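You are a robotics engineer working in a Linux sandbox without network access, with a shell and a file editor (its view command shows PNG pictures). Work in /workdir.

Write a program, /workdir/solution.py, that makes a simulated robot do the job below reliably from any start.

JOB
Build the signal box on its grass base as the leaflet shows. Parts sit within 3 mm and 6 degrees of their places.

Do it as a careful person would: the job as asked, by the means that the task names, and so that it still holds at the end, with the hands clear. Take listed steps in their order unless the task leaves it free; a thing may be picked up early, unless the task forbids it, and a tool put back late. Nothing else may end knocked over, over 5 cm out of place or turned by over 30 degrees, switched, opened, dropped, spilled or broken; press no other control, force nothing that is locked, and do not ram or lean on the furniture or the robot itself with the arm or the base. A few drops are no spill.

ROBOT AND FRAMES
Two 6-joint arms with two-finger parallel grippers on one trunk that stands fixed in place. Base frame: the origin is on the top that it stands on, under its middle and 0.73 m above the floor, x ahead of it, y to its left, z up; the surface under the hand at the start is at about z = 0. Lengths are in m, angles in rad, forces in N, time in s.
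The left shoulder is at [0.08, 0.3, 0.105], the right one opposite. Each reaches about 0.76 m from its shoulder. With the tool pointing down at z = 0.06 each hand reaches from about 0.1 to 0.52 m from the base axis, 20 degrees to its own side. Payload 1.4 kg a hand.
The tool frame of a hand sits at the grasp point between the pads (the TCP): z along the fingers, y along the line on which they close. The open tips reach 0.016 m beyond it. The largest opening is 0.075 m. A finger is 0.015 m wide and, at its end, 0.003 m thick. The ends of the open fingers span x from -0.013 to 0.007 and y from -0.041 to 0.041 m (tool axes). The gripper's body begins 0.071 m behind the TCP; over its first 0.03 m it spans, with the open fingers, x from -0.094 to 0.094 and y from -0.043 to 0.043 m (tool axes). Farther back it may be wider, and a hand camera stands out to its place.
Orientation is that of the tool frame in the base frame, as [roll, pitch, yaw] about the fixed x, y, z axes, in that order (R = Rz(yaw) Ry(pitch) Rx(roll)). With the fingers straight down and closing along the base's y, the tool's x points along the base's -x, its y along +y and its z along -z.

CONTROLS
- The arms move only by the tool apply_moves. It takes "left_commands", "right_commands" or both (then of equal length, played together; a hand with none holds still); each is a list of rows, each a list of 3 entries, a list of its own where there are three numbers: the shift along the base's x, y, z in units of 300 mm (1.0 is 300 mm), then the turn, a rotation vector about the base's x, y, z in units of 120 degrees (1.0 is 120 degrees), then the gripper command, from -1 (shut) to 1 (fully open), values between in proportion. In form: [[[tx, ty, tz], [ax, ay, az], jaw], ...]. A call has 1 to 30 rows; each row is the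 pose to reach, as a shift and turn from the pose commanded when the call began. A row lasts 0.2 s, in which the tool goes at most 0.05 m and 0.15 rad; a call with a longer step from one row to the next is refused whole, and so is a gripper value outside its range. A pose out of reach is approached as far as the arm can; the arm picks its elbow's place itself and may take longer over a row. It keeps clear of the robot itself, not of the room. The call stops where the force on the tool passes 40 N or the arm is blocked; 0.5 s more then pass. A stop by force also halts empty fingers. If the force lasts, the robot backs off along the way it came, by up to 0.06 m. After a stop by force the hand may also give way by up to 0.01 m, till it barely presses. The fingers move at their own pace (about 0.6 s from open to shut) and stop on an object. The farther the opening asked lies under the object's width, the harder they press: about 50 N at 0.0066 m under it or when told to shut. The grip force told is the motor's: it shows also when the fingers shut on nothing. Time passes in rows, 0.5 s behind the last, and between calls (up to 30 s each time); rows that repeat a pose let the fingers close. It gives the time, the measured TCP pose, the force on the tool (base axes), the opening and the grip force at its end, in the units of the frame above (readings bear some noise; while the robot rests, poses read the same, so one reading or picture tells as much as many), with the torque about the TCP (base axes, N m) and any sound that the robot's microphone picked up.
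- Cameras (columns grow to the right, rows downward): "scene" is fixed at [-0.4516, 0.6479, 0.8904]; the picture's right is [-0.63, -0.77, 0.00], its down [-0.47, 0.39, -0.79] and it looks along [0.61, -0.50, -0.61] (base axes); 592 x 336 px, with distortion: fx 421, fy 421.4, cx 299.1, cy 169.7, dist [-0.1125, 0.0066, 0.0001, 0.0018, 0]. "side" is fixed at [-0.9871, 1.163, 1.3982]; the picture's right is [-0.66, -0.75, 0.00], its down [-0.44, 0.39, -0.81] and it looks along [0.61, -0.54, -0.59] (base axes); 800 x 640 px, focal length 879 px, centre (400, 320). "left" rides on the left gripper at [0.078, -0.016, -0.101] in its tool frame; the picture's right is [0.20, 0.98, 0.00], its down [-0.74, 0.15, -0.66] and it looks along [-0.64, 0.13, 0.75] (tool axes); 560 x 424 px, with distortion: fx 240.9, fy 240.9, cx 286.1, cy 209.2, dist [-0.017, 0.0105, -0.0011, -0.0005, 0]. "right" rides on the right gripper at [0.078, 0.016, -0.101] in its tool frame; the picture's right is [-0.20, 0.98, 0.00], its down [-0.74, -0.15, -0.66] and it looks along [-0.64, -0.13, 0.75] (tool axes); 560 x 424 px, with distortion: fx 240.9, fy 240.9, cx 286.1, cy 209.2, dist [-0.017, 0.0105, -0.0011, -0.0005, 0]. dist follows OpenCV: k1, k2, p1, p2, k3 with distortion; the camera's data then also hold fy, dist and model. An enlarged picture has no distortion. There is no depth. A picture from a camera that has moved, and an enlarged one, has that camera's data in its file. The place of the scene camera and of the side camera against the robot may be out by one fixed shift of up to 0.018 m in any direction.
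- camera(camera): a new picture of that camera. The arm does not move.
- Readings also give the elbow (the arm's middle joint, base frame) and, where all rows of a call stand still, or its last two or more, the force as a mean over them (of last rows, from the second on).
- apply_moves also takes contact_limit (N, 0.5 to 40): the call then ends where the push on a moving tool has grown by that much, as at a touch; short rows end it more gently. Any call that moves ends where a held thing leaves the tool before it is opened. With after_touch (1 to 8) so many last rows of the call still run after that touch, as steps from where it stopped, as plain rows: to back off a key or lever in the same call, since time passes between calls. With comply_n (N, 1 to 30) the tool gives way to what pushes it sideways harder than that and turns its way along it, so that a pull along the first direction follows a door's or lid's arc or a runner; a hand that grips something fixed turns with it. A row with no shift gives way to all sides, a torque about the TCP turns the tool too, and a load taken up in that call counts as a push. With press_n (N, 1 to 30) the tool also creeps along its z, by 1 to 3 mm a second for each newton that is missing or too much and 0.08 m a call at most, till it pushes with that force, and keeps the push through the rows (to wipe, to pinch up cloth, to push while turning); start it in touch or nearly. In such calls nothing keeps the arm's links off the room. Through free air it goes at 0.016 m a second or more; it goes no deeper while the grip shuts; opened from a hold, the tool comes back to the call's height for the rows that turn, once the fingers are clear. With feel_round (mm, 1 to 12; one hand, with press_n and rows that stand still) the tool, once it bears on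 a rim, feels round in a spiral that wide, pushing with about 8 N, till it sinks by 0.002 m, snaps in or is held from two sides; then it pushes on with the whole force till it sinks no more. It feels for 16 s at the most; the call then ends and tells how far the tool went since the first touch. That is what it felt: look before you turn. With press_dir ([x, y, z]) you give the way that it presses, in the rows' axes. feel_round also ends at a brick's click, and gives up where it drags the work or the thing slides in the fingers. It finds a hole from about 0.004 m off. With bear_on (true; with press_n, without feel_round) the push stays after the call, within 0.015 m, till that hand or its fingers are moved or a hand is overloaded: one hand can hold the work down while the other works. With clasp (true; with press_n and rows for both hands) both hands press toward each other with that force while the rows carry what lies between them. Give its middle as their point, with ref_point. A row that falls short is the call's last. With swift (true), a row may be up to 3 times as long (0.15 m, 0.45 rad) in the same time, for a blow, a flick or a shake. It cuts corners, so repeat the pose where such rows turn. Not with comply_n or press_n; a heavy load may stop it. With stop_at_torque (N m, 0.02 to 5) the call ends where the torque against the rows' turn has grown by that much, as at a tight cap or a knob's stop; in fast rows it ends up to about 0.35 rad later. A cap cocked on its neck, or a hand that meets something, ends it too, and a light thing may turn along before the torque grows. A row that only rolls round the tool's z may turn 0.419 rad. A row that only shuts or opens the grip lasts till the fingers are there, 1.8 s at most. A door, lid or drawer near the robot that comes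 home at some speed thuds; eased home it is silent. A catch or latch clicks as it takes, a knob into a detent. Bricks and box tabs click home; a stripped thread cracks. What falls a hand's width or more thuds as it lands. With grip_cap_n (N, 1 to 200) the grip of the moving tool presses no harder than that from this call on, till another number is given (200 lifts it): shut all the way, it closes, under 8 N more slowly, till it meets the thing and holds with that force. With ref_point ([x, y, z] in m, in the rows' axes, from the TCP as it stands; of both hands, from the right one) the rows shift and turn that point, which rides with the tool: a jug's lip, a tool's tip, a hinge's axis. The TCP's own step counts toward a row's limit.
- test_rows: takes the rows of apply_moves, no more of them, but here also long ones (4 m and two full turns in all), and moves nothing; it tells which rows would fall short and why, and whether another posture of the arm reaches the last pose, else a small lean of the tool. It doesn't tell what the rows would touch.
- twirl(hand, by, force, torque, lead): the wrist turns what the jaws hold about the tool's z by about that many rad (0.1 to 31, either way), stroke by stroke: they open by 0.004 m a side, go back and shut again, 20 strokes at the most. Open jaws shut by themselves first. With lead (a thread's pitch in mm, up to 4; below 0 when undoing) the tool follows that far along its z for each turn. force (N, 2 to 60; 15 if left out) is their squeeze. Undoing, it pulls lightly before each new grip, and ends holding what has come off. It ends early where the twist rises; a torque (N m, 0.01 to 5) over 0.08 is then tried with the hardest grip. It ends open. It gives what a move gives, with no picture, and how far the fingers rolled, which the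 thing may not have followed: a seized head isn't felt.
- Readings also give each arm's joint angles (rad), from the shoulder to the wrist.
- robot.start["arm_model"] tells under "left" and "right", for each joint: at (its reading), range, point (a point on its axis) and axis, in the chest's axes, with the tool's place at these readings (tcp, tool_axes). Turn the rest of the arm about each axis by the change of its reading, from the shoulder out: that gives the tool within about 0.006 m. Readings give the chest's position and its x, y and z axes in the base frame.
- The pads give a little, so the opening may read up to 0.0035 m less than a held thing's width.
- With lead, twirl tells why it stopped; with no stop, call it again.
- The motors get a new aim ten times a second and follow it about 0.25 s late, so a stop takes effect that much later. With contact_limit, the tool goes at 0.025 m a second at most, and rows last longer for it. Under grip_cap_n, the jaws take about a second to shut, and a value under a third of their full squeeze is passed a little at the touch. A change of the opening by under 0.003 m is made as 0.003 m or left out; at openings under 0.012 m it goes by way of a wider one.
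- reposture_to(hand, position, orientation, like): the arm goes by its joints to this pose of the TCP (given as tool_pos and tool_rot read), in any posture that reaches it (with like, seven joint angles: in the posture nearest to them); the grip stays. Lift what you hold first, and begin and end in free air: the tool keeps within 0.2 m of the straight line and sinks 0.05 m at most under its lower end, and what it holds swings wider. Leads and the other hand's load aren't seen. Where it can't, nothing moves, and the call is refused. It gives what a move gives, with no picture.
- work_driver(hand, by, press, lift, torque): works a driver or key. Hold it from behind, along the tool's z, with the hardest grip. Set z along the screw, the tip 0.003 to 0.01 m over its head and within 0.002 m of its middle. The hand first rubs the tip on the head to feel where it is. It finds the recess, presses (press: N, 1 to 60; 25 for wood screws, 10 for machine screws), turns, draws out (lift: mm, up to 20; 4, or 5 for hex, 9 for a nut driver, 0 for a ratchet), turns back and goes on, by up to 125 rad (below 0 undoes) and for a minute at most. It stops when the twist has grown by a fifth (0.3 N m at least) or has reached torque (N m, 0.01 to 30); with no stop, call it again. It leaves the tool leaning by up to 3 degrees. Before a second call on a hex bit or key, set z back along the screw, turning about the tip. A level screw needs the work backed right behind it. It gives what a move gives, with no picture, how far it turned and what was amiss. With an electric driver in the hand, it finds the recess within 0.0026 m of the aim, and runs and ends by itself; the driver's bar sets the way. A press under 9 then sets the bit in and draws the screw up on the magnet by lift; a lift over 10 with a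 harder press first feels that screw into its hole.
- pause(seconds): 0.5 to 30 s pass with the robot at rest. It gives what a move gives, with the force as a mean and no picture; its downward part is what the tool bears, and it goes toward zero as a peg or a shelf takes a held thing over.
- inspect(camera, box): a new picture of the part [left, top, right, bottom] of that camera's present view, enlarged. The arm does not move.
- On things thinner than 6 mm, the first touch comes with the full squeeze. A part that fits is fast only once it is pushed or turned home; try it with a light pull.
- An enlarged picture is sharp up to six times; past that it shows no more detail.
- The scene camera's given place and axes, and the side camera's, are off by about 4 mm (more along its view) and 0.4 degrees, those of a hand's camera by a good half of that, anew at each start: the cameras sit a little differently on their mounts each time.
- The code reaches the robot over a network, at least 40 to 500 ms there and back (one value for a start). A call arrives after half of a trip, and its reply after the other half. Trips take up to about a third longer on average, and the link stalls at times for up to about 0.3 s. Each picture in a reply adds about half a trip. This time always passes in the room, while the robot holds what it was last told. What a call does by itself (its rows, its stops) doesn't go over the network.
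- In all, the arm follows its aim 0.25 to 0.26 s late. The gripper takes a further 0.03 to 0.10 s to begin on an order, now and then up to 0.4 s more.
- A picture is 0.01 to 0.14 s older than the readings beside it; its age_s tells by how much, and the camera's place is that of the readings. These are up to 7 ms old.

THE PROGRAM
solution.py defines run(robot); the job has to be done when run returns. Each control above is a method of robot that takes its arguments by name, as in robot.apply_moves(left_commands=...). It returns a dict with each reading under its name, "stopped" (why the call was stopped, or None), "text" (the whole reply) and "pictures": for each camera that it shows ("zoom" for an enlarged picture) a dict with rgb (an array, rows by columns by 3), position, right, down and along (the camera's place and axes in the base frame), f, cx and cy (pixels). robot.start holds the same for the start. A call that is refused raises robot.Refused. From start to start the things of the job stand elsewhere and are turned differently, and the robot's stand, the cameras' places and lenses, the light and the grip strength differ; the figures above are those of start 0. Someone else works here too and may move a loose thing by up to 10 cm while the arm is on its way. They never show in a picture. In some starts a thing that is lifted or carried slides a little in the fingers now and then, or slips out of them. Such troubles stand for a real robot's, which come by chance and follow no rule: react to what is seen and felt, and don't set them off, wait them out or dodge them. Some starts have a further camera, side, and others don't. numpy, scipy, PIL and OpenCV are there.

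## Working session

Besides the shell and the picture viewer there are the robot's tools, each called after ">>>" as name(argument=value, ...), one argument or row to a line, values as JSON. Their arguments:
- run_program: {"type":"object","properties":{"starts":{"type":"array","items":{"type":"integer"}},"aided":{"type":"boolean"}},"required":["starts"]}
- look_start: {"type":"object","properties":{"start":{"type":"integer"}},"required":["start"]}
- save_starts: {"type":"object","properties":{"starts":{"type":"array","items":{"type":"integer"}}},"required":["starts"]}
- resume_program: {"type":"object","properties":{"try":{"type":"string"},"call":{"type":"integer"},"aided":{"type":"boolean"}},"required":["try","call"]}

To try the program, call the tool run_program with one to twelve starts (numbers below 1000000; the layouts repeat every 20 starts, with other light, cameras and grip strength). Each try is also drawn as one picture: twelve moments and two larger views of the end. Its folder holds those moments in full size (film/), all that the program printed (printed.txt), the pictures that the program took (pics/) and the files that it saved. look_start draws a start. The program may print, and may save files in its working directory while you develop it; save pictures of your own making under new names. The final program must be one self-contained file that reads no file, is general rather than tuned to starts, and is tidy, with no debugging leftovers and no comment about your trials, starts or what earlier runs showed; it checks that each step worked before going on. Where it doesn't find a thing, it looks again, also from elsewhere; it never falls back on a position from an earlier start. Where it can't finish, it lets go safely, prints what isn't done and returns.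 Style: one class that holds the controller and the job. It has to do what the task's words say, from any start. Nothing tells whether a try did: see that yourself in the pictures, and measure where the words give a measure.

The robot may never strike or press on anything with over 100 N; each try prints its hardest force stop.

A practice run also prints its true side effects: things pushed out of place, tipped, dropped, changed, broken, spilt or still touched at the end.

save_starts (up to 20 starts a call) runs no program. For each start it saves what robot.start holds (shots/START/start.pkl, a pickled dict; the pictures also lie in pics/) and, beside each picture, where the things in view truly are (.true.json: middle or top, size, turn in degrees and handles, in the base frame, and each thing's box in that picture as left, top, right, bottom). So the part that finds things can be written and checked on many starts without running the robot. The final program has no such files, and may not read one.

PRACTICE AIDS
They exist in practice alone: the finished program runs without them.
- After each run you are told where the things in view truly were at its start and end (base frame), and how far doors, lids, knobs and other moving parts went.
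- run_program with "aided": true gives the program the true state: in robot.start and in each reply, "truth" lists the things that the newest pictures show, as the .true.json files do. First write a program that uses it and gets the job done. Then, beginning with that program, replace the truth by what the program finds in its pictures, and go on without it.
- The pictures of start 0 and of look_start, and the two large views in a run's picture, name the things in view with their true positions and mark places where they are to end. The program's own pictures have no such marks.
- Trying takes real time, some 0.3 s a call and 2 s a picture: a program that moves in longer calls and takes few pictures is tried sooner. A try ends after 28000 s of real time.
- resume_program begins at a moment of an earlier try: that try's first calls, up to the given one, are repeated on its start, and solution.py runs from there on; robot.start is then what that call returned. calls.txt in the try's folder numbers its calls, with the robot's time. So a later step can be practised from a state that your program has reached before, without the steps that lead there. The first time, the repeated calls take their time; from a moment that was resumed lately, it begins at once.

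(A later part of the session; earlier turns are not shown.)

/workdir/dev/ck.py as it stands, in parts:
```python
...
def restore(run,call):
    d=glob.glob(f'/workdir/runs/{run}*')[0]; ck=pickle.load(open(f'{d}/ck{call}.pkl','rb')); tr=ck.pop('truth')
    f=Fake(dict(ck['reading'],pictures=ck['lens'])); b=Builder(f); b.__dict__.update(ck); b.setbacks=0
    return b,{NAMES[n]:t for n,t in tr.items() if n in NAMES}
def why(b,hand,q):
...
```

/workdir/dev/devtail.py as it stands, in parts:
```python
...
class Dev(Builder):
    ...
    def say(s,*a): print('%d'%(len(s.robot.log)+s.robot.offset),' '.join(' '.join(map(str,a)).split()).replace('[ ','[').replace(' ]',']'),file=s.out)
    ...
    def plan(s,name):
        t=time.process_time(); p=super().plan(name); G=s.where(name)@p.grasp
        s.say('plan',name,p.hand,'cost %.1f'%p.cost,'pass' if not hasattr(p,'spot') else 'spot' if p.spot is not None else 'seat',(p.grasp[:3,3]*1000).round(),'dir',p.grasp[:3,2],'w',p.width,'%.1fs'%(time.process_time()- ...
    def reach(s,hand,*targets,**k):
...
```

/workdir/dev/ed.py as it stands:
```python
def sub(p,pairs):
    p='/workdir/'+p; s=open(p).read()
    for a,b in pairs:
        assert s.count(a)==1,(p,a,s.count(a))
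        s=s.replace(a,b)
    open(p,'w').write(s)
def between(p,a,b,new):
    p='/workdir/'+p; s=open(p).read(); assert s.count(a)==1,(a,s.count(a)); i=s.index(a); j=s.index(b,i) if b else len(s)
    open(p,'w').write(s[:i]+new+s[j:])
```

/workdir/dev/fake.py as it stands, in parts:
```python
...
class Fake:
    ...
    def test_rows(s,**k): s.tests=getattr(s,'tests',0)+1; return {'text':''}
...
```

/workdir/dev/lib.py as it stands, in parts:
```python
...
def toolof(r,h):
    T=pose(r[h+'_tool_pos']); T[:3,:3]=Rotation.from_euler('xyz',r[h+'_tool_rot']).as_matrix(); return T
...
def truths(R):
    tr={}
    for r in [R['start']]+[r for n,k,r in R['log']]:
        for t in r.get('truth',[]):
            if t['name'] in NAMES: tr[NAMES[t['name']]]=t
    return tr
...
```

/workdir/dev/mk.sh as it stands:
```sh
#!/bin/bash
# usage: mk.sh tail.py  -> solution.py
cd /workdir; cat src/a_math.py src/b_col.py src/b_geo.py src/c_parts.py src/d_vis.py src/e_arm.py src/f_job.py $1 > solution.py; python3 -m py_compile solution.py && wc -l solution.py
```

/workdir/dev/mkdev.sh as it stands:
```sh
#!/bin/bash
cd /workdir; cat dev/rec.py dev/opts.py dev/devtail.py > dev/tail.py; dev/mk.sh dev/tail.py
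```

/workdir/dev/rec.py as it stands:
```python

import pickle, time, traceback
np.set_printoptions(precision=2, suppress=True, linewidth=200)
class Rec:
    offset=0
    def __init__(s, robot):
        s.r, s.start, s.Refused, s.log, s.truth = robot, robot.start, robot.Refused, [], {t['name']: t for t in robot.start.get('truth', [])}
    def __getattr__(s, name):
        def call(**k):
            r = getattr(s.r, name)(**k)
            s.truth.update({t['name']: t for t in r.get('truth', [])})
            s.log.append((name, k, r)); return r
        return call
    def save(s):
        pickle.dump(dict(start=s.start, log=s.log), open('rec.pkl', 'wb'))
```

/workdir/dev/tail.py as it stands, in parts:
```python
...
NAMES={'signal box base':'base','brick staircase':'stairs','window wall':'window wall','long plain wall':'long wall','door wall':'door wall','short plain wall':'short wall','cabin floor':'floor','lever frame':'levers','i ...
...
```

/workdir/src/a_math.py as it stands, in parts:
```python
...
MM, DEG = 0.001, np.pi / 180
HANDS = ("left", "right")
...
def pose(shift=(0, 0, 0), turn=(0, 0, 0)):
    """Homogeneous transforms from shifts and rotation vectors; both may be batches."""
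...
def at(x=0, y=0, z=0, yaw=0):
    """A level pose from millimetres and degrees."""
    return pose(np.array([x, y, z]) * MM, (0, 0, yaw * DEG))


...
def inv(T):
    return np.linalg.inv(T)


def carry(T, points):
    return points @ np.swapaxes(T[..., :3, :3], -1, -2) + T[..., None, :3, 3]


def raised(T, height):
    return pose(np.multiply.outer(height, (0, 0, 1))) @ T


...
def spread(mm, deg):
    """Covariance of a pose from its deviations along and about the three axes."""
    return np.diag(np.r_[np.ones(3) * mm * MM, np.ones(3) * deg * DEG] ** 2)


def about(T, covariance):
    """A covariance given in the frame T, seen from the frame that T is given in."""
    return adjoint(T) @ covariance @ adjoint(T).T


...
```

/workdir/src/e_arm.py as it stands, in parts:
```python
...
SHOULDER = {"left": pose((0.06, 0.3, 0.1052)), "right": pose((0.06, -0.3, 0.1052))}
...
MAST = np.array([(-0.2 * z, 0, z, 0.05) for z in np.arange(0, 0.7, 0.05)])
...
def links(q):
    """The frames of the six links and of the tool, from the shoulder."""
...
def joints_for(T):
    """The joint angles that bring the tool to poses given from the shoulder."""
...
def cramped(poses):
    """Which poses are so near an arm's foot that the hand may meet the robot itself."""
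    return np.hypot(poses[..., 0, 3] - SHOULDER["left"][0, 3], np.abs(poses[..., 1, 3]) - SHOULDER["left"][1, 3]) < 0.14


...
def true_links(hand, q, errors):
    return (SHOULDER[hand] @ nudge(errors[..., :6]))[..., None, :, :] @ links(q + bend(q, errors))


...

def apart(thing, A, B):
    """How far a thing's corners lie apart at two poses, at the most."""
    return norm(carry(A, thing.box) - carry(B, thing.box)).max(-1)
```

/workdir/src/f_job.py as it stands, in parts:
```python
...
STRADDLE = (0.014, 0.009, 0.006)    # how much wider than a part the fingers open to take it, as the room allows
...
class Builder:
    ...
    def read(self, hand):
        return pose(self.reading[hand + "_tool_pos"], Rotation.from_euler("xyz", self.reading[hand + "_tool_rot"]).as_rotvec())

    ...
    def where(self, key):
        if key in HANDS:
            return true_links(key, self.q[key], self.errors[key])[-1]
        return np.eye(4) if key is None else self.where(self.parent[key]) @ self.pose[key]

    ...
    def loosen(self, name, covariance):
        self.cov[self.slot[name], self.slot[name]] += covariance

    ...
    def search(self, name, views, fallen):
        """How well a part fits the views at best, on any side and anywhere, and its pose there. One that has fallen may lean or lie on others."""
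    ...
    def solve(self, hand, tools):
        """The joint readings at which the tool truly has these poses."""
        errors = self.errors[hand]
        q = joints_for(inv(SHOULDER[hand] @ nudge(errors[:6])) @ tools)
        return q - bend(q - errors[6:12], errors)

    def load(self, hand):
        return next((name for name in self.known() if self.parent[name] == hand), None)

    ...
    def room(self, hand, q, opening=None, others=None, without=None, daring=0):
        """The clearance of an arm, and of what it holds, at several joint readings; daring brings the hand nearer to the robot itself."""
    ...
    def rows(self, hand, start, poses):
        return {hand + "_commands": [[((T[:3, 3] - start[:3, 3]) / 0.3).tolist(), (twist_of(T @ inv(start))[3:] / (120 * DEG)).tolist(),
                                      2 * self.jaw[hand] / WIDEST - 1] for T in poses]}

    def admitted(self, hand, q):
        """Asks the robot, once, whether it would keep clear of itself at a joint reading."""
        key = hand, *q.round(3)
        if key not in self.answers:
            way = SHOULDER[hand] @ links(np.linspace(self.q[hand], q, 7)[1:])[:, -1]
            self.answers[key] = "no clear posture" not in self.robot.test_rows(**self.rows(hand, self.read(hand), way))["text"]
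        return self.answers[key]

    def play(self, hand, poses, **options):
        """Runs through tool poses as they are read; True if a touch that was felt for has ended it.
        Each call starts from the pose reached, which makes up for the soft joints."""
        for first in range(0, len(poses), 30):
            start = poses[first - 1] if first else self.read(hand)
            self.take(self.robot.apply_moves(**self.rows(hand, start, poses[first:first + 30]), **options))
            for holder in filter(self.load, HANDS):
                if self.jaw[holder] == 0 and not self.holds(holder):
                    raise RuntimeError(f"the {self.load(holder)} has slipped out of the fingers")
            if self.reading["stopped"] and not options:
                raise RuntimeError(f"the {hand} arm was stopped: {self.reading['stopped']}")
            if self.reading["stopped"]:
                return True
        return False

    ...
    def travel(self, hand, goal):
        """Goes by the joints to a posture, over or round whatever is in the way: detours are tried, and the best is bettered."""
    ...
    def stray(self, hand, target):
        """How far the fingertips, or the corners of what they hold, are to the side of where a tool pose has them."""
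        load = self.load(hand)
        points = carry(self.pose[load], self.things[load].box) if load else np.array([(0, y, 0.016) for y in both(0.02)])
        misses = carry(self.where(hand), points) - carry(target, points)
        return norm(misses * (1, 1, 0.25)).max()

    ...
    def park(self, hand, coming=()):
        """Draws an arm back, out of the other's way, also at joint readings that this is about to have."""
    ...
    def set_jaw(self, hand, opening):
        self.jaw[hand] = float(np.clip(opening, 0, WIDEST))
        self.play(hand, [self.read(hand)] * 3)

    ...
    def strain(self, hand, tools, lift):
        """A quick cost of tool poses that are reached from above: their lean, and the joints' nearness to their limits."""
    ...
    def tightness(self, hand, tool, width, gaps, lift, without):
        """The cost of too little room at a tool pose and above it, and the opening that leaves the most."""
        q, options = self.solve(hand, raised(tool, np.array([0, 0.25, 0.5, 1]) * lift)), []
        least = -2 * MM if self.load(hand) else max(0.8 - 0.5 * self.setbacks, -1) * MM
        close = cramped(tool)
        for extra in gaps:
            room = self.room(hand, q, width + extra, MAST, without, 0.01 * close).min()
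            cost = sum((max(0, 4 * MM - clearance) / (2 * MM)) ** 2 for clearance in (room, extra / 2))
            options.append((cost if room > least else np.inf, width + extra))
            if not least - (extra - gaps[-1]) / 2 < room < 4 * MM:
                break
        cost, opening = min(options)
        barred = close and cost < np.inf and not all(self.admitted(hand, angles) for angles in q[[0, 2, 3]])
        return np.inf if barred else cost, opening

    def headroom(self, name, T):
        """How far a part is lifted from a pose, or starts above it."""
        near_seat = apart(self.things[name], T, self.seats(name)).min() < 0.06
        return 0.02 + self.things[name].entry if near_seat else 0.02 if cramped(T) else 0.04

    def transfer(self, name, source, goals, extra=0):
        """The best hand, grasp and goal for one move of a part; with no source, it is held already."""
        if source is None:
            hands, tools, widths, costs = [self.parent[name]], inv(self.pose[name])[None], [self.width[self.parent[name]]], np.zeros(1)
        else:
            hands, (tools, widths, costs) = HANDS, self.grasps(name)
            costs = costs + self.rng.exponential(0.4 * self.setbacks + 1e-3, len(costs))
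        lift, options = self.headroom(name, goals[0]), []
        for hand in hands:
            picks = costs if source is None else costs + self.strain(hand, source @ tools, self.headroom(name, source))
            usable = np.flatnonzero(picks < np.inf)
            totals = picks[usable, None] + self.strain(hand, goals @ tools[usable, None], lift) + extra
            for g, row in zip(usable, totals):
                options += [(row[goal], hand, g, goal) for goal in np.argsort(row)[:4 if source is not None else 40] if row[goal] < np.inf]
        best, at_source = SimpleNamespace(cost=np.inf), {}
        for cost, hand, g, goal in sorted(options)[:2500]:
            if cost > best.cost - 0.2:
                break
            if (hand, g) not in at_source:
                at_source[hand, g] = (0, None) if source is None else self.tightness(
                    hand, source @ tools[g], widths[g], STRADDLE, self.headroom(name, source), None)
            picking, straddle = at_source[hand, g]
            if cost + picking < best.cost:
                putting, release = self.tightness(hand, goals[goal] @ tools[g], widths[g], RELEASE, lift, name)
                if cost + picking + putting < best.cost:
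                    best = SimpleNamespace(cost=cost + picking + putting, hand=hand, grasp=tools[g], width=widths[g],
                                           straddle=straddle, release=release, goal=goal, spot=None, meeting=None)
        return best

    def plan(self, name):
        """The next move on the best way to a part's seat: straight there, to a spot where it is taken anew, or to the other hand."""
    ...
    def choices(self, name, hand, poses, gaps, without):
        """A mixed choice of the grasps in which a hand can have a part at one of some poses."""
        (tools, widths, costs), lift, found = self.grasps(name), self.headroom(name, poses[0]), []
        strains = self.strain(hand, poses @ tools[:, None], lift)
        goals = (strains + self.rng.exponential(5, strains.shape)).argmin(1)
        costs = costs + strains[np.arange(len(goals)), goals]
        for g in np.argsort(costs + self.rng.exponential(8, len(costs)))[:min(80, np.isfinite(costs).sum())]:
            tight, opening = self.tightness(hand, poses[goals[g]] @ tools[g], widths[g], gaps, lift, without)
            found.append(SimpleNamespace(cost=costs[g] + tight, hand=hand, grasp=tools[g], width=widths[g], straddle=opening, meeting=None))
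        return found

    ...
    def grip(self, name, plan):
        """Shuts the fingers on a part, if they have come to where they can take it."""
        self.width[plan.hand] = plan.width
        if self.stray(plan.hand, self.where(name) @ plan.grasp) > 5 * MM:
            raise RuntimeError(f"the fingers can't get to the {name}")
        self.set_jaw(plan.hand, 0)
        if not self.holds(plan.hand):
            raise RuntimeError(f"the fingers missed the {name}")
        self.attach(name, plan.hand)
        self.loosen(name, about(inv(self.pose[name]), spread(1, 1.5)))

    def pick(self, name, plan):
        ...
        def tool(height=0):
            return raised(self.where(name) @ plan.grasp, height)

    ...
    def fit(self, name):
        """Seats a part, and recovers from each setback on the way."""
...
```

```bash
cd /workdir/dev && python3 - <<'E'
from ed import *
sub('src/e_arm.py',[('''def apart(thing, A, B):''','''def askew(angles):
    """Turns of the tool about its fingertips that tilt the line on which they close; a light part swings into line as they do."""
    return at(z=11) @ pose(turn=np.multiply.outer(angles, (1, 0, 0))) @ at(z=-11)


def apart(thing, A, B):''')])
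sub('src/f_job.py',[
('''[self.width[self.parent[name]]], np.zeros(1)
        else:
            hands, (tools, widths, costs) = HANDS, self.grasps(name)
            costs = costs + self.rng.exponential(0.4 * self.setbacks + 1e-3, len(costs))
''','''[self.width[self.parent[name]]], np.zeros(1)
            skews = np.zeros(1)
        else:
            hands, (tools, widths, costs) = HANDS, self.grasps(name)
            skews = np.random.default_rng(self.setbacks).uniform(-0.5, 0.5, len(costs)) * (cramped(source) and self.setbacks > 0)
            costs = costs + self.rng.exponential(0.4 * self.setbacks + 1e-3, len(costs)) + (skews / 0.2) ** 2
            starts = source @ tools @ askew(skews)
'''),
('costs + self.strain(hand, source @ tools, self.headroom(name, source))','costs + self.strain(hand, starts, self.headroom(name, source))'),
('''self.tightness(
                    hand, source @ tools[g], widths[g], STRADDLE,''','''self.tightness(
                    hand, starts[g], widths[g], STRADDLE,'''),
('hand=hand, grasp=tools[g], width=widths[g],\n                                           straddle=straddle,','hand=hand, grasp=tools[g], skew=skews[g], width=widths[g],\n                                           straddle=straddle,'),
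('hand=hand, grasp=tools[g], width=widths[g], straddle=opening, meeting=None))','hand=hand, grasp=tools[g], skew=0, width=widths[g], straddle=opening, meeting=None))'),
('if self.stray(plan.hand, self.where(name) @ plan.grasp) > 5 * MM:','if self.stray(plan.hand, self.where(name) @ plan.grasp @ askew(plan.skew)) > 5 * MM:'),
('''        self.loosen(name, about(inv(self.pose[name]), spread(1, 1.5)))''','''        self.pose[name] = askew(plan.skew) @ self.pose[name]
        self.loosen(name, about(inv(self.pose[name]), spread(1, 1.5 + 12 * abs(plan.skew))))'''),
('return raised(self.where(name) @ plan.grasp, height)','return raised(self.where(name) @ plan.grasp @ askew(plan.skew), height)'),
])
sub('dev/devtail.py',[("'w',p.width,","'w',p.width,'skew %.2f'%p.skew if p.skew else '',")])
E
cat > opts.py <<'E'
CHEAT=False; VERBOSE=True; RESUME=('020_start41',281); TRACE=('seek','recover','refind','pick','put','hand_over','fit','survey','plan')
def main(b):
    b.setbacks=1; p=b.plan('stove'); b.pick('stove',p)
    b.fit('stove'); b.say('tests',sum(n=='test_rows' for n,_,_ in b.robot.log))
E
./mkdev.sh
```

```text
1839 solution.py
```

>>> resume_program(
  try="runs/020_start41",
  call=281,
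  aided=true,
)

```text
start 41: the program ran to its end; ended at 787 s after 162 calls; force stops 0; side effects: none; picture: runs/025_start41/film.png
truly, at the start (base frame, m): signal box base middle [0.282, 0.075, 0.035], turned -5.0 degrees; brick staircase middle [0.354, -0.253, 0.047], turned -90.0 degrees; window wall middle [0.339, 0.437, 0.035], turned -90.0 degrees; long plain wall middle [0.392, 0.437, 0.035], turned -90.0 degrees; door wall middle [0.364, 0.343, 0.035], turned 0.0 degrees; short plain wall middle [0.364, 0.293, 0.035], turned 0.0 degrees; cabin floor middle [0.212, 0.427, 0.025], turned -87.0 degrees; lever frame middle [0.262, 0.307, 0.023], turned -96.0 degrees; iron stove middle [0.105, 0.356, 0.017], turned 1.0 degrees; glazed cabin middle [0.346, -0.106, 0.03], turned 141.0 degrees; slate roof middle [0.202, -0.089, 0.028], turned 90.0 degrees; brick chimney middle [0.45, -0.269, 0.019], turned 180.0 degrees; water butt middle [0.138, -0.195, 0.021], turned 64.0 degrees; signal box roof board middle [0.284, -0.165, 0.013], turned -90.0 degrees; signal box wall board middle [0.284, 0.385, 0.013], turned -90.0 degrees; green plug middle [0.214, 0.854, 0.007], turned -90.0 degrees
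truly, at the end (base frame, m): signal box base middle [0.282, 0.075, 0.035], turned -5.0 degrees; brick staircase middle [0.36, 0.059, 0.055], turned -5.0 degrees; window wall middle [0.279, 0.044, 0.043], turned 174.0 degrees; long plain wall middle [0.285, 0.106, 0.043], turned 175.0 degrees; door wall middle [0.227, 0.081, 0.043], turned -96.0 degrees; short plain wall middle [0.337, 0.069, 0.043], turned -96.0 degrees; cabin floor middle [0.282, 0.075, 0.082], turned -5.0 degrees; lever frame middle [0.262, 0.307, 0.023], turned -96.0 degrees; iron stove middle [0.105, 0.356, 0.017], turned 1.0 degrees; glazed cabin middle [0.346, -0.106, 0.03], turned 141.0 degrees; slate roof middle [0.202, -0.089, 0.028], turned 90.0 degrees; brick chimney middle [0.45, -0.269, 0.019], turned 180.0 degrees; water butt middle [0.198, 0.061, 0.029], turned -90.0 degrees; signal box roof board middle [0.284, -0.165, 0.013], turned -90.0 degrees; signal box leaflet middle [0.565, 0.139, 0.133], turned -92.0 degrees; signal box wall board middle [0.284, 0.385, 0.013], turned -90.0 degrees
    try: return f(s,*a,**k)
  File "solution.py", line 1795, in plan
    t=time.process_time(); p=super().plan(name); G=s.where(name)@p.grasp
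  File "solution.py", line 1432, in plan
    raise RuntimeError(f"no way to take the {name} to its place")
RuntimeError: no way to take the stove to its place

cpu 28 BAD 5 [(353.3, 0, 0, 'stove'), (258.1, 89, 0, 'levers')] ['no way to take the stove to its place']
```

```bash
cd /workdir; cut -c1-170 $(ls -d runs/* | tail -1)/log.txt | head -70
```

```text
281 > plan stove
442 !! no way to take the stove to its place
443 END BAD 5 [(353.3, 0, 0, 'stove'), (258.1, 89, 0, 'levers')]
```

```bash
cd /workdir/dev && cat > t47.py <<'E'
from ck import *
R=rec(sys.argv[1]); b,tr=restore('020_start41',281); h='left'; S=toolof(R['start'],h)
import re
out=[]
for n,k,r in R['log']:
    if n=='test_rows' and 'left_commands' in k:
        row=k['left_commands'][-1]; T=pose(S[:3,3]+np.array(row[0])*.3); T[:3,:3]=Rotation.from_rotvec(np.array(row[1])*120*DEG).as_matrix()@S[:3,:3]
        q=joints_for(inv(SHOULDER[h])@T); TT=true_links(h,q,b.errors[h])[-1]
        m=re.search(r'short by ([\d.]+) m and ([\d.]+)',r['text'])
        out.append((float(m[1]) if m else 0,float(m[2]) if m else 0,(carry(TT,np.array([[0,0,.016]]))[0]*1000).round(),TT[:3,2],TT[2,1].round(2),q))
print(len(out))
for o in sorted(out,key=lambda o:o[0])[:24]: print(*o)
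E
python3 t47.py 025_start41 2>&1 | tail -30
```

```text
161
0 0 [103. 355.  13.] [-0.33 -0.33 -0.88] -0.39 [ 0.64 -0.05  2.22  1.47 -0.09  0.82]
0 0 [103. 355.  23.] [-0.33 -0.33 -0.88] -0.39 [ 0.64 -0.07  2.19  1.52 -0.09  0.82]
0.003 0.0 [103. 356.  27.] [-0.13 -0.19 -0.97] -0.19 [ 0.69 -0.38  2.27  1.48 -0.08  0.65]
0.005 0.017 [103. 355.  33.] [-0.33 -0.33 -0.88] -0.39 [ 0.64 -0.1   2.17  1.57 -0.09  0.82]
0.006 0.017 [102. 355.  25.] [-0.24 -0.38 -0.89] -0.37 [ 0.78 -0.09  2.19  1.52 -0.12  0.71]
0.007 0.017 [103. 355.  12.] [-0.12 -0.26 -0.96] -0.26 [ 0.76 -0.29  2.3   1.42 -0.12  0.72]
0.007 0.017 [102. 356.  13.] [-0.44 -0.03 -0.9 ] -0.23 [ 0.28 -0.1   2.28  1.44  0.07  0.69]
0.008 0.017 [102. 356.  13.] [-0.36 -0.19 -0.91] -0.38 [ 0.43 -0.21  2.3   1.49 -0.05  1.16]
0.008 0.017 [102. 357.  13.] [-0.54  0.04 -0.84] 0.38 [ 0.45  0.03  2.21  1.43  0.26 -0.36]
0.008 0.035 [103. 355.  28.] [-0.57 -0.35 -0.74] -0.28 [0.59 0.24 2.07 1.58 0.   0.42]
0.009 0.035 [102. 355.  10.] [-0.45 -0.16 -0.88] 0.29 [ 0.7   0.01  2.2   1.42  0.15 -0.36]
0.009 0.035 [102. 355.  10.] [-0.37 -0.03 -0.93] 0.34 [ 0.72 -0.22  2.29  1.4   0.2  -0.64]
0.009 0.052 [103. 354.  10.] [-0.3  -0.37 -0.88] 0.28 [ 1.03  0.02  2.19  1.44  0.06 -0.54]
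0.009 0.052 [104. 355.  13.] [-0.22 -0.57 -0.79] -0.08 [ 1.09  0.23  2.1   1.48 -0.09 -0.01]
0.009 0.035 [102. 356.   9.] [-0.35  0.09 -0.93] 0.36 [ 0.62 -0.33  2.33  1.4   0.26 -0.75]
0.009 0.07 [103. 355.  12.] [-0.63  0.14 -0.77] 0.41 [ 0.43 -0.15  2.27  1.63  0.38 -1.95]
0.009 0.035 [104. 355.  28.] [-0.35 -0.48 -0.81] -0.32 [ 0.82  0.14  2.09  1.56 -0.09  0.44]
0.009 0.052 [103. 354.  11.] [-0.3  -0.53 -0.79] -0.0 [ 1.01  0.23  2.11  1.47 -0.04 -0.07]
0.01 0.052 [103. 355.  13.] [-0.25 -0.37 -0.89] 0.23 [ 1.08 -0.02  2.2   1.44  0.03 -0.49]
0.01 0.052 [103. 356.  13.] [-0.36 -0.29 -0.89] 0.25 [ 0.9  -0.    2.19  1.44  0.09 -0.42]
0.01 0.052 [103. 356.  13.] [-0.36 -0.16 -0.92] 0.3 [ 0.82 -0.12  2.24  1.42  0.14 -0.51]
0.01 0.052 [102. 355.  13.] [-0.43 -0.   -0.9 ] 0.43 [ 0.7  -0.22  2.28  1.46  0.26 -0.95]
0.01 0.035 [102. 357.  13.] [-0.45  0.12 -0.89] 0.44 [ 0.48 -0.17  2.28  1.42  0.3  -0.63]
0.01 0.035 [103. 356.  28.] [-0.64 -0.31 -0.71] 0.04 [0.62 0.32 2.04 1.58 0.09 0.03]
```

```bash
cd /workdir/dev && python3 - <<'E' 2>&1 | tail -40
from ck import *
for n in range(20):
    tr={}
    for f in glob.glob(f'/workdir/shots/{n}/pics/*.true.json'):
        j=json.load(open(f))
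        for t in (j if isinstance(j,list) else j['things']):
            if t['name'] in NAMES: tr[NAMES[t['name']]]=t
    o=sorted((round(float(np.hypot(t['centre'][0]-.06,abs(t['centre'][1])-.3))*1000),k,t['centre'][:2]) for k,t in tr.items())
    print(n,o[0],[k for k in ('stove','butt','chimney') if k not in tr], 'base',tr['base']['centre'][:2])
for d in sorted(glob.glob('/workdir/runs/*/rec.pkl')):
    n=int(d.split('start')[1].split('/')[0])
    if n%20 in (1,) and os.path.getsize(d)<4e8:
        tr=truths(pickle.load(open(d,'rb'))); print(d,tr and tr.get('stove',{}).get('centre'))
        if n==21: break
E
```

```text
0 (182, 'roof', [0.242, -0.288]) [] base [0.298, -0.044]
1 (131, 'butt', [0.138, -0.195]) ['stove'] base [0.282, 0.075]
2 (163, 'butt', [0.195, -0.391]) ['stove'] base [0.341, -0.046]
3 (182, 'butt', [0.173, -0.443]) [] base [0.258, -0.019]
4 (168, 'butt', [0.181, -0.417]) ['stove'] base [0.287, -0.056]
5 (166, 'butt', [0.198, -0.392]) [] base [0.332, -0.047]
6 (117, 'butt', [0.15, -0.226]) [] base [0.248, 0.103]
7 (174, 'butt', [0.106, -0.468]) [] base [0.267, -0.133]
8 (158, 'stove', [0.157, 0.175]) [] base [0.244, -0.049]
9 (180, 'stove', [0.235, 0.258]) [] base [0.315, 0.061]
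10 (121, 'butt', [0.166, -0.242]) [] base [0.282, -0.028]
11 (157, 'butt', [0.108, -0.15]) [] base [0.36, 0.032]
12 (200, 'butt', [0.168, -0.468]) [] base [0.24, -0.044]
13 (132, 'butt', [0.124, -0.185]) [] base [0.354, 0.165]
14 (164, 'butt', [0.183, -0.408]) [] base [0.267, -0.052]
15 (100, 'stove', [0.156, 0.271]) [] base [0.372, 0.066]
16 (179, 'butt', [0.128, -0.466]) [] base [0.356, -0.037]
17 (168, 'butt', [0.228, -0.29]) [] base [0.369, 0.175]
18 (117, 'stove', [0.132, 0.392]) [] base [0.239, 0.122]
19 (223, 'butt', [0.126, -0.087]) [] base [0.316, 0.104]
/workdir/runs/010_start21/rec.pkl [0.105, 0.356, 0.017]
```

```bash
cd /workdir/dev && cat > t48.py <<'E'
from ck import *
b,tr=restore('020_start41',281); h='right'; rng=np.random.default_rng(0); n=200000
R=Rotation.from_euler('ZYZ',rng.uniform((0,110,0),(360,180,360),(n,3)),degrees=True)
T=pose(np.c_[np.tile((.105,.356),(n,1)),rng.uniform(.008,.029,n)],R.as_rotvec())@at(z=-16)
T=T[np.abs(T[:,2,1])<.45]; s=b.strain(h,T,.02); T=T[np.isfinite(s)]; print(len(T))
q=b.solve(h,T); res=[]
for L in ((.9,-.7,1.5),(1.9,-.7,1.5),(1.9,0,1.),(0,-1.2,1.2),(1.5,-1.,.8)):
    b.q['left']=np.array([*L,1.3,0,0]); r=b.room(h,q,.021,None,'stove'); b.reading[h+'_opening']=.021
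    for i in np.argsort(-r)[:4]: print(L,'%.1f'%(r[i]*1000),(carry(T[i],np.array([[0,0,.016]]))[0,2]*1000).round(),T[i,:3,2],T[i,2,1].round(2),q[i],why(b,h,q[i]))
r=b.room(h,q,.021,MAST,'stove')
for i in np.argsort(-r)[:8]: print('%.1f'%(r[i]*1000),(carry(T[i],np.array([[0,0,.016]]))[0,2]*1000).round(),T[i,:3,2],T[i,2,1].round(2),q[i],why(b,h,q[i]))
E
python3 t48.py 2>&1 | tail -30
```

```text
1000
(0.9, -0.7, 1.5) -33.2 23.0 [-0.48  0.69 -0.54] 0.39 [1.32 1.17 0.38 0.74 0.74 0.  ] other:-33 feet:-5 stove:1
(0.9, -0.7, 1.5) -36.6 27.0 [-0.45  0.7  -0.55] 0.36 [ 1.33  1.15  0.41  0.73  0.71 -0.  ] other:-37 feet:-7 stove:2
(0.9, -0.7, 1.5) -38.1 20.0 [-0.43  0.71 -0.56] 0.36 [1.34 1.13 0.45 0.7  0.67 0.02] other:-38 feet:-8 stove:2
(0.9, -0.7, 1.5) -40.0 17.0 [-0.38  0.7  -0.6 ] 0.45 [1.34 1.17 0.38 0.77 0.62 0.18] other:-40 feet:-14 stove:0
(1.9, -0.7, 1.5) -24.0 23.0 [-0.48  0.69 -0.54] 0.39 [1.32 1.17 0.38 0.74 0.74 0.  ] other:-24 feet:-5 stove:1
(1.9, -0.7, 1.5) -27.2 27.0 [-0.45  0.7  -0.55] 0.36 [ 1.33  1.15  0.41  0.73  0.71 -0.  ] other:-27 feet:-7 stove:2
(1.9, -0.7, 1.5) -28.7 20.0 [-0.43  0.71 -0.56] 0.36 [1.34 1.13 0.45 0.7  0.67 0.02] other:-29 feet:-8 stove:2
(1.9, -0.7, 1.5) -30.7 17.0 [-0.38  0.7  -0.6 ] 0.45 [1.34 1.17 0.38 0.77 0.62 0.18] other:-31 feet:-14 stove:0
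(1.9, 0, 1.0) -24.0 23.0 [-0.48  0.69 -0.54] 0.39 [1.32 1.17 0.38 0.74 0.74 0.  ] other:-24 feet:-5 stove:1
(1.9, 0, 1.0) -27.2 27.0 [-0.45  0.7  -0.55] 0.36 [ 1.33  1.15  0.41  0.73  0.71 -0.  ] other:-27 feet:-7 stove:2
(1.9, 0, 1.0) -28.7 20.0 [-0.43  0.71 -0.56] 0.36 [1.34 1.13 0.45 0.7  0.67 0.02] other:-29 feet:-8 stove:2
(1.9, 0, 1.0) -30.7 17.0 [-0.38  0.7  -0.6 ] 0.45 [1.34 1.17 0.38 0.77 0.62 0.18] other:-31 feet:-14 stove:0
(0, -1.2, 1.2) -37.4 23.0 [-0.48  0.69 -0.54] 0.39 [1.32 1.17 0.38 0.74 0.74 0.  ] other:-37 feet:-5 stove:1
(0, -1.2, 1.2) -40.2 27.0 [-0.39  0.57 -0.72] 0.34 [1.29 1.19 0.39 0.97 0.62 1.99] other:-40 feet:-4 stove:2
(0, -1.2, 1.2) -40.9 27.0 [-0.45  0.7  -0.55] 0.36 [ 1.33  1.15  0.41  0.73  0.71 -0.  ] other:-41 feet:-7 stove:2
(0, -1.2, 1.2) -42.3 20.0 [-0.43  0.71 -0.56] 0.36 [1.34 1.13 0.45 0.7  0.67 0.02] other:-42 feet:-8 stove:2
(1.5, -1.0, 0.8) -27.7 23.0 [-0.48  0.69 -0.54] 0.39 [1.32 1.17 0.38 0.74 0.74 0.  ] other:-28 feet:-5 stove:1
(1.5, -1.0, 0.8) -31.0 27.0 [-0.45  0.7  -0.55] 0.36 [ 1.33  1.15  0.41  0.73  0.71 -0.  ] other:-31 feet:-7 stove:2
(1.5, -1.0, 0.8) -32.5 20.0 [-0.43  0.71 -0.56] 0.36 [1.34 1.13 0.45 0.7  0.67 0.02] other:-32 feet:-8 stove:2
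(1.5, -1.0, 0.8) -34.5 17.0 [-0.38  0.7  -0.6 ] 0.45 [1.34 1.17 0.38 0.77 0.62 0.18] other:-34 feet:-14 stove:0
-4.5 27.0 [-0.39  0.57 -0.72] 0.34 [1.29 1.19 0.39 0.97 0.62 1.99] other:-37 feet:-4 stove:2
-4.7 23.0 [-0.48  0.69 -0.54] 0.39 [1.32 1.17 0.38 0.74 0.74 0.  ] other:-28 feet:-5 stove:1
-6.5 27.0 [-0.45  0.7  -0.55] 0.36 [ 1.33  1.15  0.41  0.73  0.71 -0.  ] other:-31 feet:-7 stove:2
-8.5 20.0 [-0.43  0.71 -0.56] 0.36 [1.34 1.13 0.45 0.7  0.67 0.02] other:-32 feet:-8 stove:2
-9.8 24.0 [-0.18  0.56 -0.81] 0.4 [1.35 1.09 0.51 0.95 0.36 2.02] other:-51 feet:-10 stove:2
-10.0 22.0 [-0.19  0.54 -0.82] 0.39 [1.35 1.13 0.43 1.01 0.37 2.01] other:-52 feet:-10 stove:2
-10.3 18.0 [-0.34  0.55 -0.76] 0.35 [1.31 1.21 0.36 1.01 0.55 1.96] other:-48 feet:-10 gripground:2
-10.8 25.0 [-0.29  0.62 -0.73] 0.44 [1.32 1.06 0.64 0.77 0.51 1.97] other:-56 feet:-11 stove:2
```

```bash
cd /workdir/dev && cat > opts.py <<'E'
CHEAT=False; VERBOSE=True; RESUME=('020_start41',281); TRACE=()
def ask(b,h,q,jaw):
    b.jaw[h]=jaw; way=SHOULDER[h]@links(np.linspace(b.q[h],q,7)[1:])[:,-1]
    return b.robot.test_rows(**b.rows(h,b.read(h),way))['text']
def main(b):
    h='left'; b.park('right'); b.jaw[h]=.011
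    b.travel(h,np.array([0.9,0.4,1.6,1.5,0,0])); rng=np.random.default_rng(1); out=[]
    tools,widths,costs=b.grasps('stove'); tools=tools[widths<.01]; S=b.where('stove'); n=30000
    sk=rng.uniform(-.5,.5,n); sh=rng.uniform(-4,4,n)*MM
    T=S@rng.choice(tools,n)@pose(np.outer(sh,(1,0,0)))@askew(sk); k=np.flatnonzero(np.isfinite(b.strain(h,T,.015)))
    q=b.solve(h,T[k]); ok=np.concatenate([b.room(h,q[i:i+200],.011,MAST,None,.008) for i in range(0,len(q),200)])>.0005
    print(len(k),ok.sum())
    for i in k[ok][:350]:
        q=b.solve(h,T[i]); a=ask(b,h,q,.011); r=[a]
        if 'no clear' not in a: r+=[ask(b,h,q,.03),ask(b,h,b.solve(h,raised(T[i],.01)),.011),ask(b,h,b.solve(h,raised(T[i],.02)),.011)]
        out.append((q,T[i],sk[i],sh[i],r))
    pickle.dump(out,open('self.pkl','wb'))
E
./mkdev.sh
```

```text
1852 solution.py
```

>>> resume_program(
  try="runs/020_start41",
  call=281,
)

```text
start 41: the program ran to its end; ended at 845 s after 395 calls; force stops 0; side effects: none; picture: runs/026_start41/film.png
truly, at the start (base frame, m): signal box base middle [0.282, 0.075, 0.035], turned -5.0 degrees; brick staircase middle [0.354, -0.253, 0.047], turned -90.0 degrees; window wall middle [0.339, 0.437, 0.035], turned -90.0 degrees; long plain wall middle [0.392, 0.437, 0.035], turned -90.0 degrees; door wall middle [0.364, 0.343, 0.035], turned 0.0 degrees; short plain wall middle [0.364, 0.293, 0.035], turned 0.0 degrees; cabin floor middle [0.212, 0.427, 0.025], turned -87.0 degrees; lever frame middle [0.262, 0.307, 0.023], turned -96.0 degrees; iron stove middle [0.105, 0.356, 0.017], turned 1.0 degrees; glazed cabin middle [0.346, -0.106, 0.03], turned 141.0 degrees; slate roof middle [0.202, -0.089, 0.028], turned 90.0 degrees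; brick chimney middle [0.45, -0.269, 0.019], turned 180.0 degrees; water butt middle [0.138, -0.195, 0.021], turned 64.0 degrees; signal box roof board middle [0.284, -0.165, 0.013], turned -90.0 degrees; signal box wall board middle [0.284, 0.385, 0.013], turned -90.0 degrees; green plug middle [0.214, 0.854, 0.007], turned -90.0 degrees
truly, at the end (base frame, m): signal box base middle [0.282, 0.075, 0.035], turned -5.0 degrees; brick staircase middle [0.36, 0.059, 0.055], turned -5.0 degrees; window wall middle [0.279, 0.044, 0.043], turned 174.0 degrees; long plain wall middle [0.285, 0.106, 0.043], turned 175.0 degrees; door wall middle [0.227, 0.081, 0.043], turned -96.0 degrees; short plain wall middle [0.337, 0.069, 0.043], turned -96.0 degrees; cabin floor middle [0.282, 0.075, 0.082], turned -5.0 degrees; lever frame middle [0.262, 0.307, 0.023], turned -96.0 degrees; iron stove middle [0.105, 0.356, 0.017], turned 1.0 degrees; glazed cabin middle [0.346, -0.106, 0.03], turned 141.0 degrees; slate roof middle [0.202, -0.089, 0.028], turned 90.0 degrees; brick chimney middle [0.45, -0.269, 0.019], turned 180.0 degrees; water butt middle [0.198, 0.061, 0.029], turned -90.0 degrees; signal box wall board middle [0.284, 0.385, 0.013], turned -90.0 degrees; signal box roof board middle [0.284, -0.165, 0.013], turned -90.0 degrees; green plug middle [0.214, 0.854, 0.007], turned -90.0 degrees
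13120 2530
cpu 5 BAD 5 [(353.3, 0, 0, 'stove'), (258.1, 89, 0, 'levers')] []
```

```bash
cd /workdir/dev; python3 - <<'E' 2>&1 | tail -50
from ck import *
b,tr=restore('020_start41',281); b.reading['left_opening']=.011
d=pickle.load(open(sorted(glob.glob('/workdir/runs/*/self.pkl'))[-1],'rb')); print(len(d),sum(len(x[4])>1 for x in d))
for q,T,sk,sh,r in [x for x in d if len(x[4])>1][:40]:
    print(''.join('x' if 'no clear' in t else 'O' for t in r),(carry(T,np.array([[0,0,.016]]))[0]*1000).round(),T[:3,2],'%.2f %.1f'%(sk,sh*1000),q,why(b,'left',q))
E
```

```text
350 14
OOOO [106. 356.  26.] [-0.55 -0.29 -0.79] 0.13 -4.0 [0.59 0.2  2.08 1.54 0.05 0.23] cam:-3 stove:0 feet:3
OOOO [104. 358.  26.] [-0.28 -0.44 -0.85] -0.16 -3.1 [ 1.03  0.07  2.11  1.51  0.   -0.28] feet:-2 stove:1 wall board:15
OOxx [103. 355.  28.] [-0.33 -0.33 -0.88] 0.41 -0.0 [ 0.64 -0.09  2.18  1.54 -0.09  0.82] feet:-2 stove:1 wall board:17
OOOO [104. 356.  27.] [-0.27 -0.55 -0.79] -0.12 -1.4 [ 1.08  0.2   2.07  1.55 -0.04 -0.22] feet:-1 stove:0 wall board:14
OOOO [105. 358.  26.] [-0.53 -0.48 -0.71] -0.04 -3.7 [ 0.81  0.35  2.01  1.59  0.03 -0.02] stove:1 wall board:1 feet:1
OOxx [103. 355.  28.] [-0.43 -0.2  -0.88] 0.30 -0.5 [ 0.48 -0.06  2.19  1.52  0.    0.64] feet:-2 stove:1 cam:8
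OOOO [105. 354.  27.] [-0.18 -0.32 -0.93] 0.38 -3.4 [ 0.67 -0.3   2.25  1.56 -0.16  1.18] feet:-2 stove:1 wall board:16
OOOO [105. 355.  26.] [-0.53  0.05 -0.84] 0.22 -3.8 [ 0.17 -0.01  2.22  1.5   0.11  0.56] feet:-1 stove:0 cam:2
OOOO [106. 355.  26.] [-0.42 -0.11 -0.9 ] 0.21 -3.9 [ 0.4  -0.11  2.21  1.5   0.04  0.57] cam:-1 feet:1 stove:1
OOxx [104. 357.  26.] [-0.52 -0.48 -0.71] -0.04 -2.7 [ 0.81  0.34  2.01  1.59  0.03 -0.02] stove:1 feet:1 wall board:2
OOxx [105. 357.  26.] [-0.62 -0.33 -0.71] -0.03 -3.3 [0.64 0.34 2.03 1.58 0.08 0.04] stove:1 wall board:2 feet:2
OOxx [105. 357.  26.] [-0.41 -0.45 -0.79] 0.02 -3.0 [ 0.85  0.2   2.06  1.54 -0.    0.01] feet:-0 stove:1 cam:4
OOOO [106. 355.  27.] [-0.3  -0.14 -0.94] 0.21 -3.2 [ 0.47 -0.25  2.25  1.49 -0.01  0.67] feet:0 stove:2 cam:3
OOxx [102. 356.  28.] [-0.53 -0.11 -0.84] 0.24 0.4 [0.37 0.03 2.18 1.52 0.07 0.51] feet:-1 cam:-0 stove:0
```

```bash
cd /workdir/dev && python3 - <<'E'
from ed import *
sub('src/f_job.py',[
('''            hands, tools, widths, costs = [self.parent[name]], inv(self.pose[name])[None], [self.width[self.parent[name]]], np.zeros(1)
            skews = np.zeros(1)
        else:
            hands, (tools, widths, costs) = HANDS, self.grasps(name)
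            skews = np.random.default_rng(self.setbacks).uniform(-0.5, 0.5, len(costs)) * (cramped(source) and self.setbacks > 0)
            costs = costs + self.rng.exponential(0.4 * self.setbacks + 1e-3, len(costs)) + (skews / 0.2) ** 2
''','''            hands, tools, widths = [self.parent[name]], inv(self.pose[name])[None], [self.width[self.parent[name]]]
            costs = skews = np.zeros(1)
        else:
            hands, (tools, widths, costs, skews) = HANDS, self.takings(name, source)
'''),
('''    def transfer(self, name, source, goals, extra=0):''','''    def takings(self, name, source):
        """A part's grasps, widths, costs and skews. After a setback others come first, and near a foot they shift away from it."""
        tools, widths, costs = self.grasps(name)
        varied = cramped(source) and self.setbacks > 0
        shifts, skews = np.random.default_rng(self.setbacks).uniform((2 * MM, -0.3), (5 * MM, 0.3), (len(costs), 2)).T * varied
        costs = costs + self.rng.exponential(0.4 * self.setbacks + 1e-3, len(costs)) + (skews / 0.2) ** 2
        return tools @ pose(np.outer(shifts * np.sign((source @ tools)[:, 0, 0]), (1, 0, 0))), widths, costs, skews

    def transfer(self, name, source, goals, extra=0):'''),
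])
E
cat > opts.py <<'E'
CHEAT=False; VERBOSE=True; RESUME=('020_start41',281); TRACE=('seek','recover','refind','pick','put','hand_over','fit','survey','plan')
def main(b):
    b.setbacks=1; p=b.plan('stove'); b.pick('stove',p)
    b.fit('stove'); b.say('tests',sum(n=='test_rows' for n,_,_ in b.robot.log))
E
./mkdev.sh
```

```text
1845 solution.py
```

>>> resume_program(
  try="runs/020_start41",
  call=281,
  aided=true,
)

```text
start 41: the program ran to its end; ended at 778 s after 140 calls; force stops 0; side effects: none; picture: runs/027_start41/film.png
truly, at the start (base frame, m): signal box base middle [0.282, 0.075, 0.035], turned -5.0 degrees; brick staircase middle [0.354, -0.253, 0.047], turned -90.0 degrees; window wall middle [0.339, 0.437, 0.035], turned -90.0 degrees; long plain wall middle [0.392, 0.437, 0.035], turned -90.0 degrees; door wall middle [0.364, 0.343, 0.035], turned 0.0 degrees; short plain wall middle [0.364, 0.293, 0.035], turned 0.0 degrees; cabin floor middle [0.212, 0.427, 0.025], turned -87.0 degrees; lever frame middle [0.262, 0.307, 0.023], turned -96.0 degrees; iron stove middle [0.105, 0.356, 0.017], turned 1.0 degrees; glazed cabin middle [0.346, -0.106, 0.03], turned 141.0 degrees; slate roof middle [0.202, -0.089, 0.028], turned 90.0 degrees; brick chimney middle [0.45, -0.269, 0.019], turned 180.0 degrees; water butt middle [0.138, -0.195, 0.021], turned 64.0 degrees; signal box roof board middle [0.284, -0.165, 0.013], turned -90.0 degrees; signal box wall board middle [0.284, 0.385, 0.013], turned -90.0 degrees; green plug middle [0.214, 0.854, 0.007], turned -90.0 degrees
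truly, at the end (base frame, m): signal box base middle [0.282, 0.075, 0.035], turned -5.0 degrees; brick staircase middle [0.36, 0.059, 0.055], turned -5.0 degrees; window wall middle [0.279, 0.044, 0.043], turned 174.0 degrees; long plain wall middle [0.285, 0.106, 0.043], turned 175.0 degrees; door wall middle [0.227, 0.081, 0.043], turned -96.0 degrees; short plain wall middle [0.337, 0.069, 0.043], turned -96.0 degrees; cabin floor middle [0.282, 0.075, 0.082], turned -5.0 degrees; lever frame middle [0.262, 0.307, 0.023], turned -96.0 degrees; iron stove middle [0.105, 0.356, 0.017], turned 1.0 degrees; glazed cabin middle [0.346, -0.106, 0.03], turned 141.0 degrees; slate roof middle [0.202, -0.089, 0.028], turned 90.0 degrees; brick chimney middle [0.45, -0.269, 0.019], turned 180.0 degrees; water butt middle [0.198, 0.061, 0.029], turned -90.0 degrees; signal box roof board middle [0.284, -0.165, 0.013], turned -90.0 degrees; signal box leaflet middle [0.565, 0.139, 0.133], turned -92.0 degrees; signal box wall board middle [0.284, 0.385, 0.013], turned -90.0 degrees
    try: return f(s,*a,**k)
  File "solution.py", line 1801, in plan
    t=time.process_time(); p=super().plan(name); G=s.where(name)@p.grasp
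  File "solution.py", line 1438, in plan
    raise RuntimeError(f"no way to take the {name} to its place")
RuntimeError: no way to take the stove to its place

cpu 26 BAD 5 [(353.3, 0, 0, 'stove'), (258.1, 89, 0, 'levers')] ['no way to take the stove to its place']
```

```bash
cd /workdir; cut -c1-170 $(ls -d runs/* | tail -1)/log.txt | head -70
```

```text
281 > plan stove
420 !! no way to take the stove to its place
421 END BAD 5 [(353.3, 0, 0, 'stove'), (258.1, 89, 0, 'levers')]
```

```bash
cd /workdir/dev && python3 t47.py 027_start41 2>&1 | head -14
```

```text
139
0 0 [106. 355.   9.] [-0.31 -0.2  -0.93] -0.26 [ 0.52 -0.15  2.27  1.41 -0.04  0.71]
0 0 [106. 355.  19.] [-0.31 -0.2  -0.93] -0.26 [ 0.52 -0.18  2.25  1.46 -0.04  0.71]
0.003 0.0 [104. 355.  32.] [-0.42 -0.12 -0.9 ] -0.21 [ 0.41 -0.12  2.2   1.53  0.03  0.58]
0.005 0.017 [106. 355.  29.] [-0.31 -0.2  -0.93] -0.26 [ 0.52 -0.2   2.22  1.51 -0.04  0.71]
0.005 0.0 [107. 355.  27.] [-0.3  -0.17 -0.94] -0.24 [ 0.5  -0.21  2.23  1.5  -0.03  0.69]
0.006 0.017 [106. 356.  26.] [-0.52 -0.36 -0.78] -0.16 [0.65 0.22 2.07 1.55 0.01 0.27]
0.007 0.035 [105. 358.   8.] [-0.26 -0.43 -0.87] 0.01 [ 0.99  0.1   2.16  1.42 -0.03 -0.08]
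0.009 0.035 [104. 357.   9.] [-0.29 -0.27 -0.92] 0.11 [ 0.89 -0.05  2.22  1.39  0.04 -0.18]
0.009 0.052 [105. 357.  26.] [-0.3  -0.64 -0.71] -0.04 [ 1.06  0.34  2.01  1.59 -0.08 -0.03]
0.009 0.052 [106. 357.  26.] [-0.2  -0.62 -0.76] -0.23 [ 1.07  0.24  2.05  1.56 -0.14  0.19]
0.009 0.052 [103. 354.  11.] [-0.3  -0.53 -0.79] -0.0 [ 1.01  0.23  2.11  1.47 -0.04 -0.07]
0.01 0.052 [104. 356.   9.] [-0.17 -0.59 -0.79] 0.01 [ 1.17  0.23  2.11  1.46 -0.09 -0.15]
0.01 0.052 [103. 358.   9.] [-0.29 -0.18 -0.94] 0.23 [ 0.89 -0.15  2.25  1.39  0.1  -0.44]
```

```bash
cd /workdir/dev && python3 - <<'E'
from ed import *
between('src/f_job.py','    def admitted(self, hand, q):','    def play(','''    def admitted(self, hand, q, opening):
        """Asks the robot, once, whether it would keep clear of itself at a joint reading; it judges by the fingers as they stand."""
        key = hand, *q.round(3)
        if key not in self.answers:
            if self.jaw[hand] != opening:
                self.set_jaw(hand, opening)
            way = SHOULDER[hand] @ links(np.linspace(self.q[hand], q, 7)[1:])[:, -1]
            self.answers[key] = "no clear posture" not in self.robot.test_rows(**self.rows(hand, self.read(hand), way))["text"]
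        return self.answers[key]

''')
sub('src/f_job.py',[
('''        close = cramped(tool)
        for extra in gaps:
''','''        close = cramped(tool) and not self.load(hand)
        for extra in gaps[2 * close:]:
'''),
('all(self.admitted(hand, angles) for angles in q[[0, 2, 3]])','all(self.admitted(hand, angles, opening) for angles in q[[0, 2, 3]])'),
('gaps[2 * close:]','gaps[-1:] if close else gaps'),
])
sub('src/e_arm.py',[('''np.abs(poses[..., 1, 3]) - SHOULDER["left"][1, 3]) < 0.14''','''np.abs(poses[..., 1, 3]) - SHOULDER["left"][1, 3]) < 0.125''')])
E
./mkdev.sh
```

```text
1847 solution.py
```

>>> resume_program(
  try="runs/020_start41",
  call=281,
  aided=true,
)

```text
start 41: the program ran to its end; ended at 796 s after 144 calls; force stops 0; side effects: none; picture: runs/028_start41/film.png
truly, at the start (base frame, m): signal box base middle [0.282, 0.075, 0.035], turned -5.0 degrees; brick staircase middle [0.354, -0.253, 0.047], turned -90.0 degrees; window wall middle [0.339, 0.437, 0.035], turned -90.0 degrees; long plain wall middle [0.392, 0.437, 0.035], turned -90.0 degrees; door wall middle [0.364, 0.343, 0.035], turned 0.0 degrees; short plain wall middle [0.364, 0.293, 0.035], turned 0.0 degrees; cabin floor middle [0.212, 0.427, 0.025], turned -87.0 degrees; lever frame middle [0.262, 0.307, 0.023], turned -96.0 degrees; iron stove middle [0.105, 0.356, 0.017], turned 1.0 degrees; glazed cabin middle [0.346, -0.106, 0.03], turned 141.0 degrees; slate roof middle [0.202, -0.089, 0.028], turned 90.0 degrees; brick chimney middle [0.45, -0.269, 0.019], turned 180.0 degrees; water butt middle [0.138, -0.195, 0.021], turned 64.0 degrees; signal box roof board middle [0.284, -0.165, 0.013], turned -90.0 degrees; signal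 box wall board middle [0.284, 0.385, 0.013], turned -90.0 degrees; green plug middle [0.214, 0.854, 0.007], turned -90.0 degrees
truly, at the end (base frame, m): signal box base middle [0.282, 0.075, 0.035], turned -5.0 degrees; brick staircase middle [0.36, 0.059, 0.055], turned -5.0 degrees; window wall middle [0.279, 0.044, 0.043], turned 174.0 degrees; long plain wall middle [0.285, 0.106, 0.043], turned 175.0 degrees; door wall middle [0.227, 0.081, 0.043], turned -96.0 degrees; short plain wall middle [0.337, 0.069, 0.043], turned -96.0 degrees; cabin floor middle [0.282, 0.075, 0.082], turned -5.0 degrees; lever frame middle [0.262, 0.307, 0.023], turned -96.0 degrees; iron stove middle [0.105, 0.356, 0.017], turned 1.0 degrees; glazed cabin middle [0.346, -0.106, 0.03], turned 141.0 degrees; slate roof middle [0.202, -0.089, 0.028], turned 90.0 degrees; brick chimney middle [0.45, -0.269, 0.019], turned 180.0 degrees; water butt middle [0.198, 0.061, 0.029], turned -90.0 degrees; signal box wall board middle [0.284, 0.385, 0.013], turned -90.0 degrees; signal box roof board middle [0.284, -0.165, 0.013], turned -90.0 degrees; signal box leaflet middle [0.565, 0.139, 0.133], turned -92.0 degrees
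    return self.follow(hand, path, 0.025 if self.load(hand) else 0.04)
  File "solution.py", line 1236, in follow
    return self.play(hand, SHOULDER[hand] @ links(np.r_[q, q[-1:], q[-1:]])[:, -1], **options)
  File "solution.py", line 1224, in play
    raise RuntimeError(f"the {hand} arm was stopped: {self.reading['stopped']}")
RuntimeError: the left arm was stopped: stopped in row 13 (left hand): the arm was blocked (arm near the robot's body); the commanded pose is now the 

cpu 18 BAD 5 [(353.3, 0, 0, 'stove'), (258.1, 89, 0, 'levers')] ['the left arm was stopped: stopped in row 13 (left hand): the']
```

```bash
cd /workdir; cut -c1-170 $(ls -d runs/* | tail -1)/log.txt | head -70
```

```text
281 > plan stove
422 plan stove left cost 12.7 seat [2. 7. 41.] dir [-0.07 -0.25 -0.97] w 0.0048 skew 0.25 18.7s
422 > pick stove
424 !! the left arm was stopped: stopped in row 13 (left hand): the arm was blocked (arm near the robot's body); the commanded pose is now the measured one
425 END BAD 5 [(353.3, 0, 0, 'stove'), (258.1, 89, 0, 'levers')]
```

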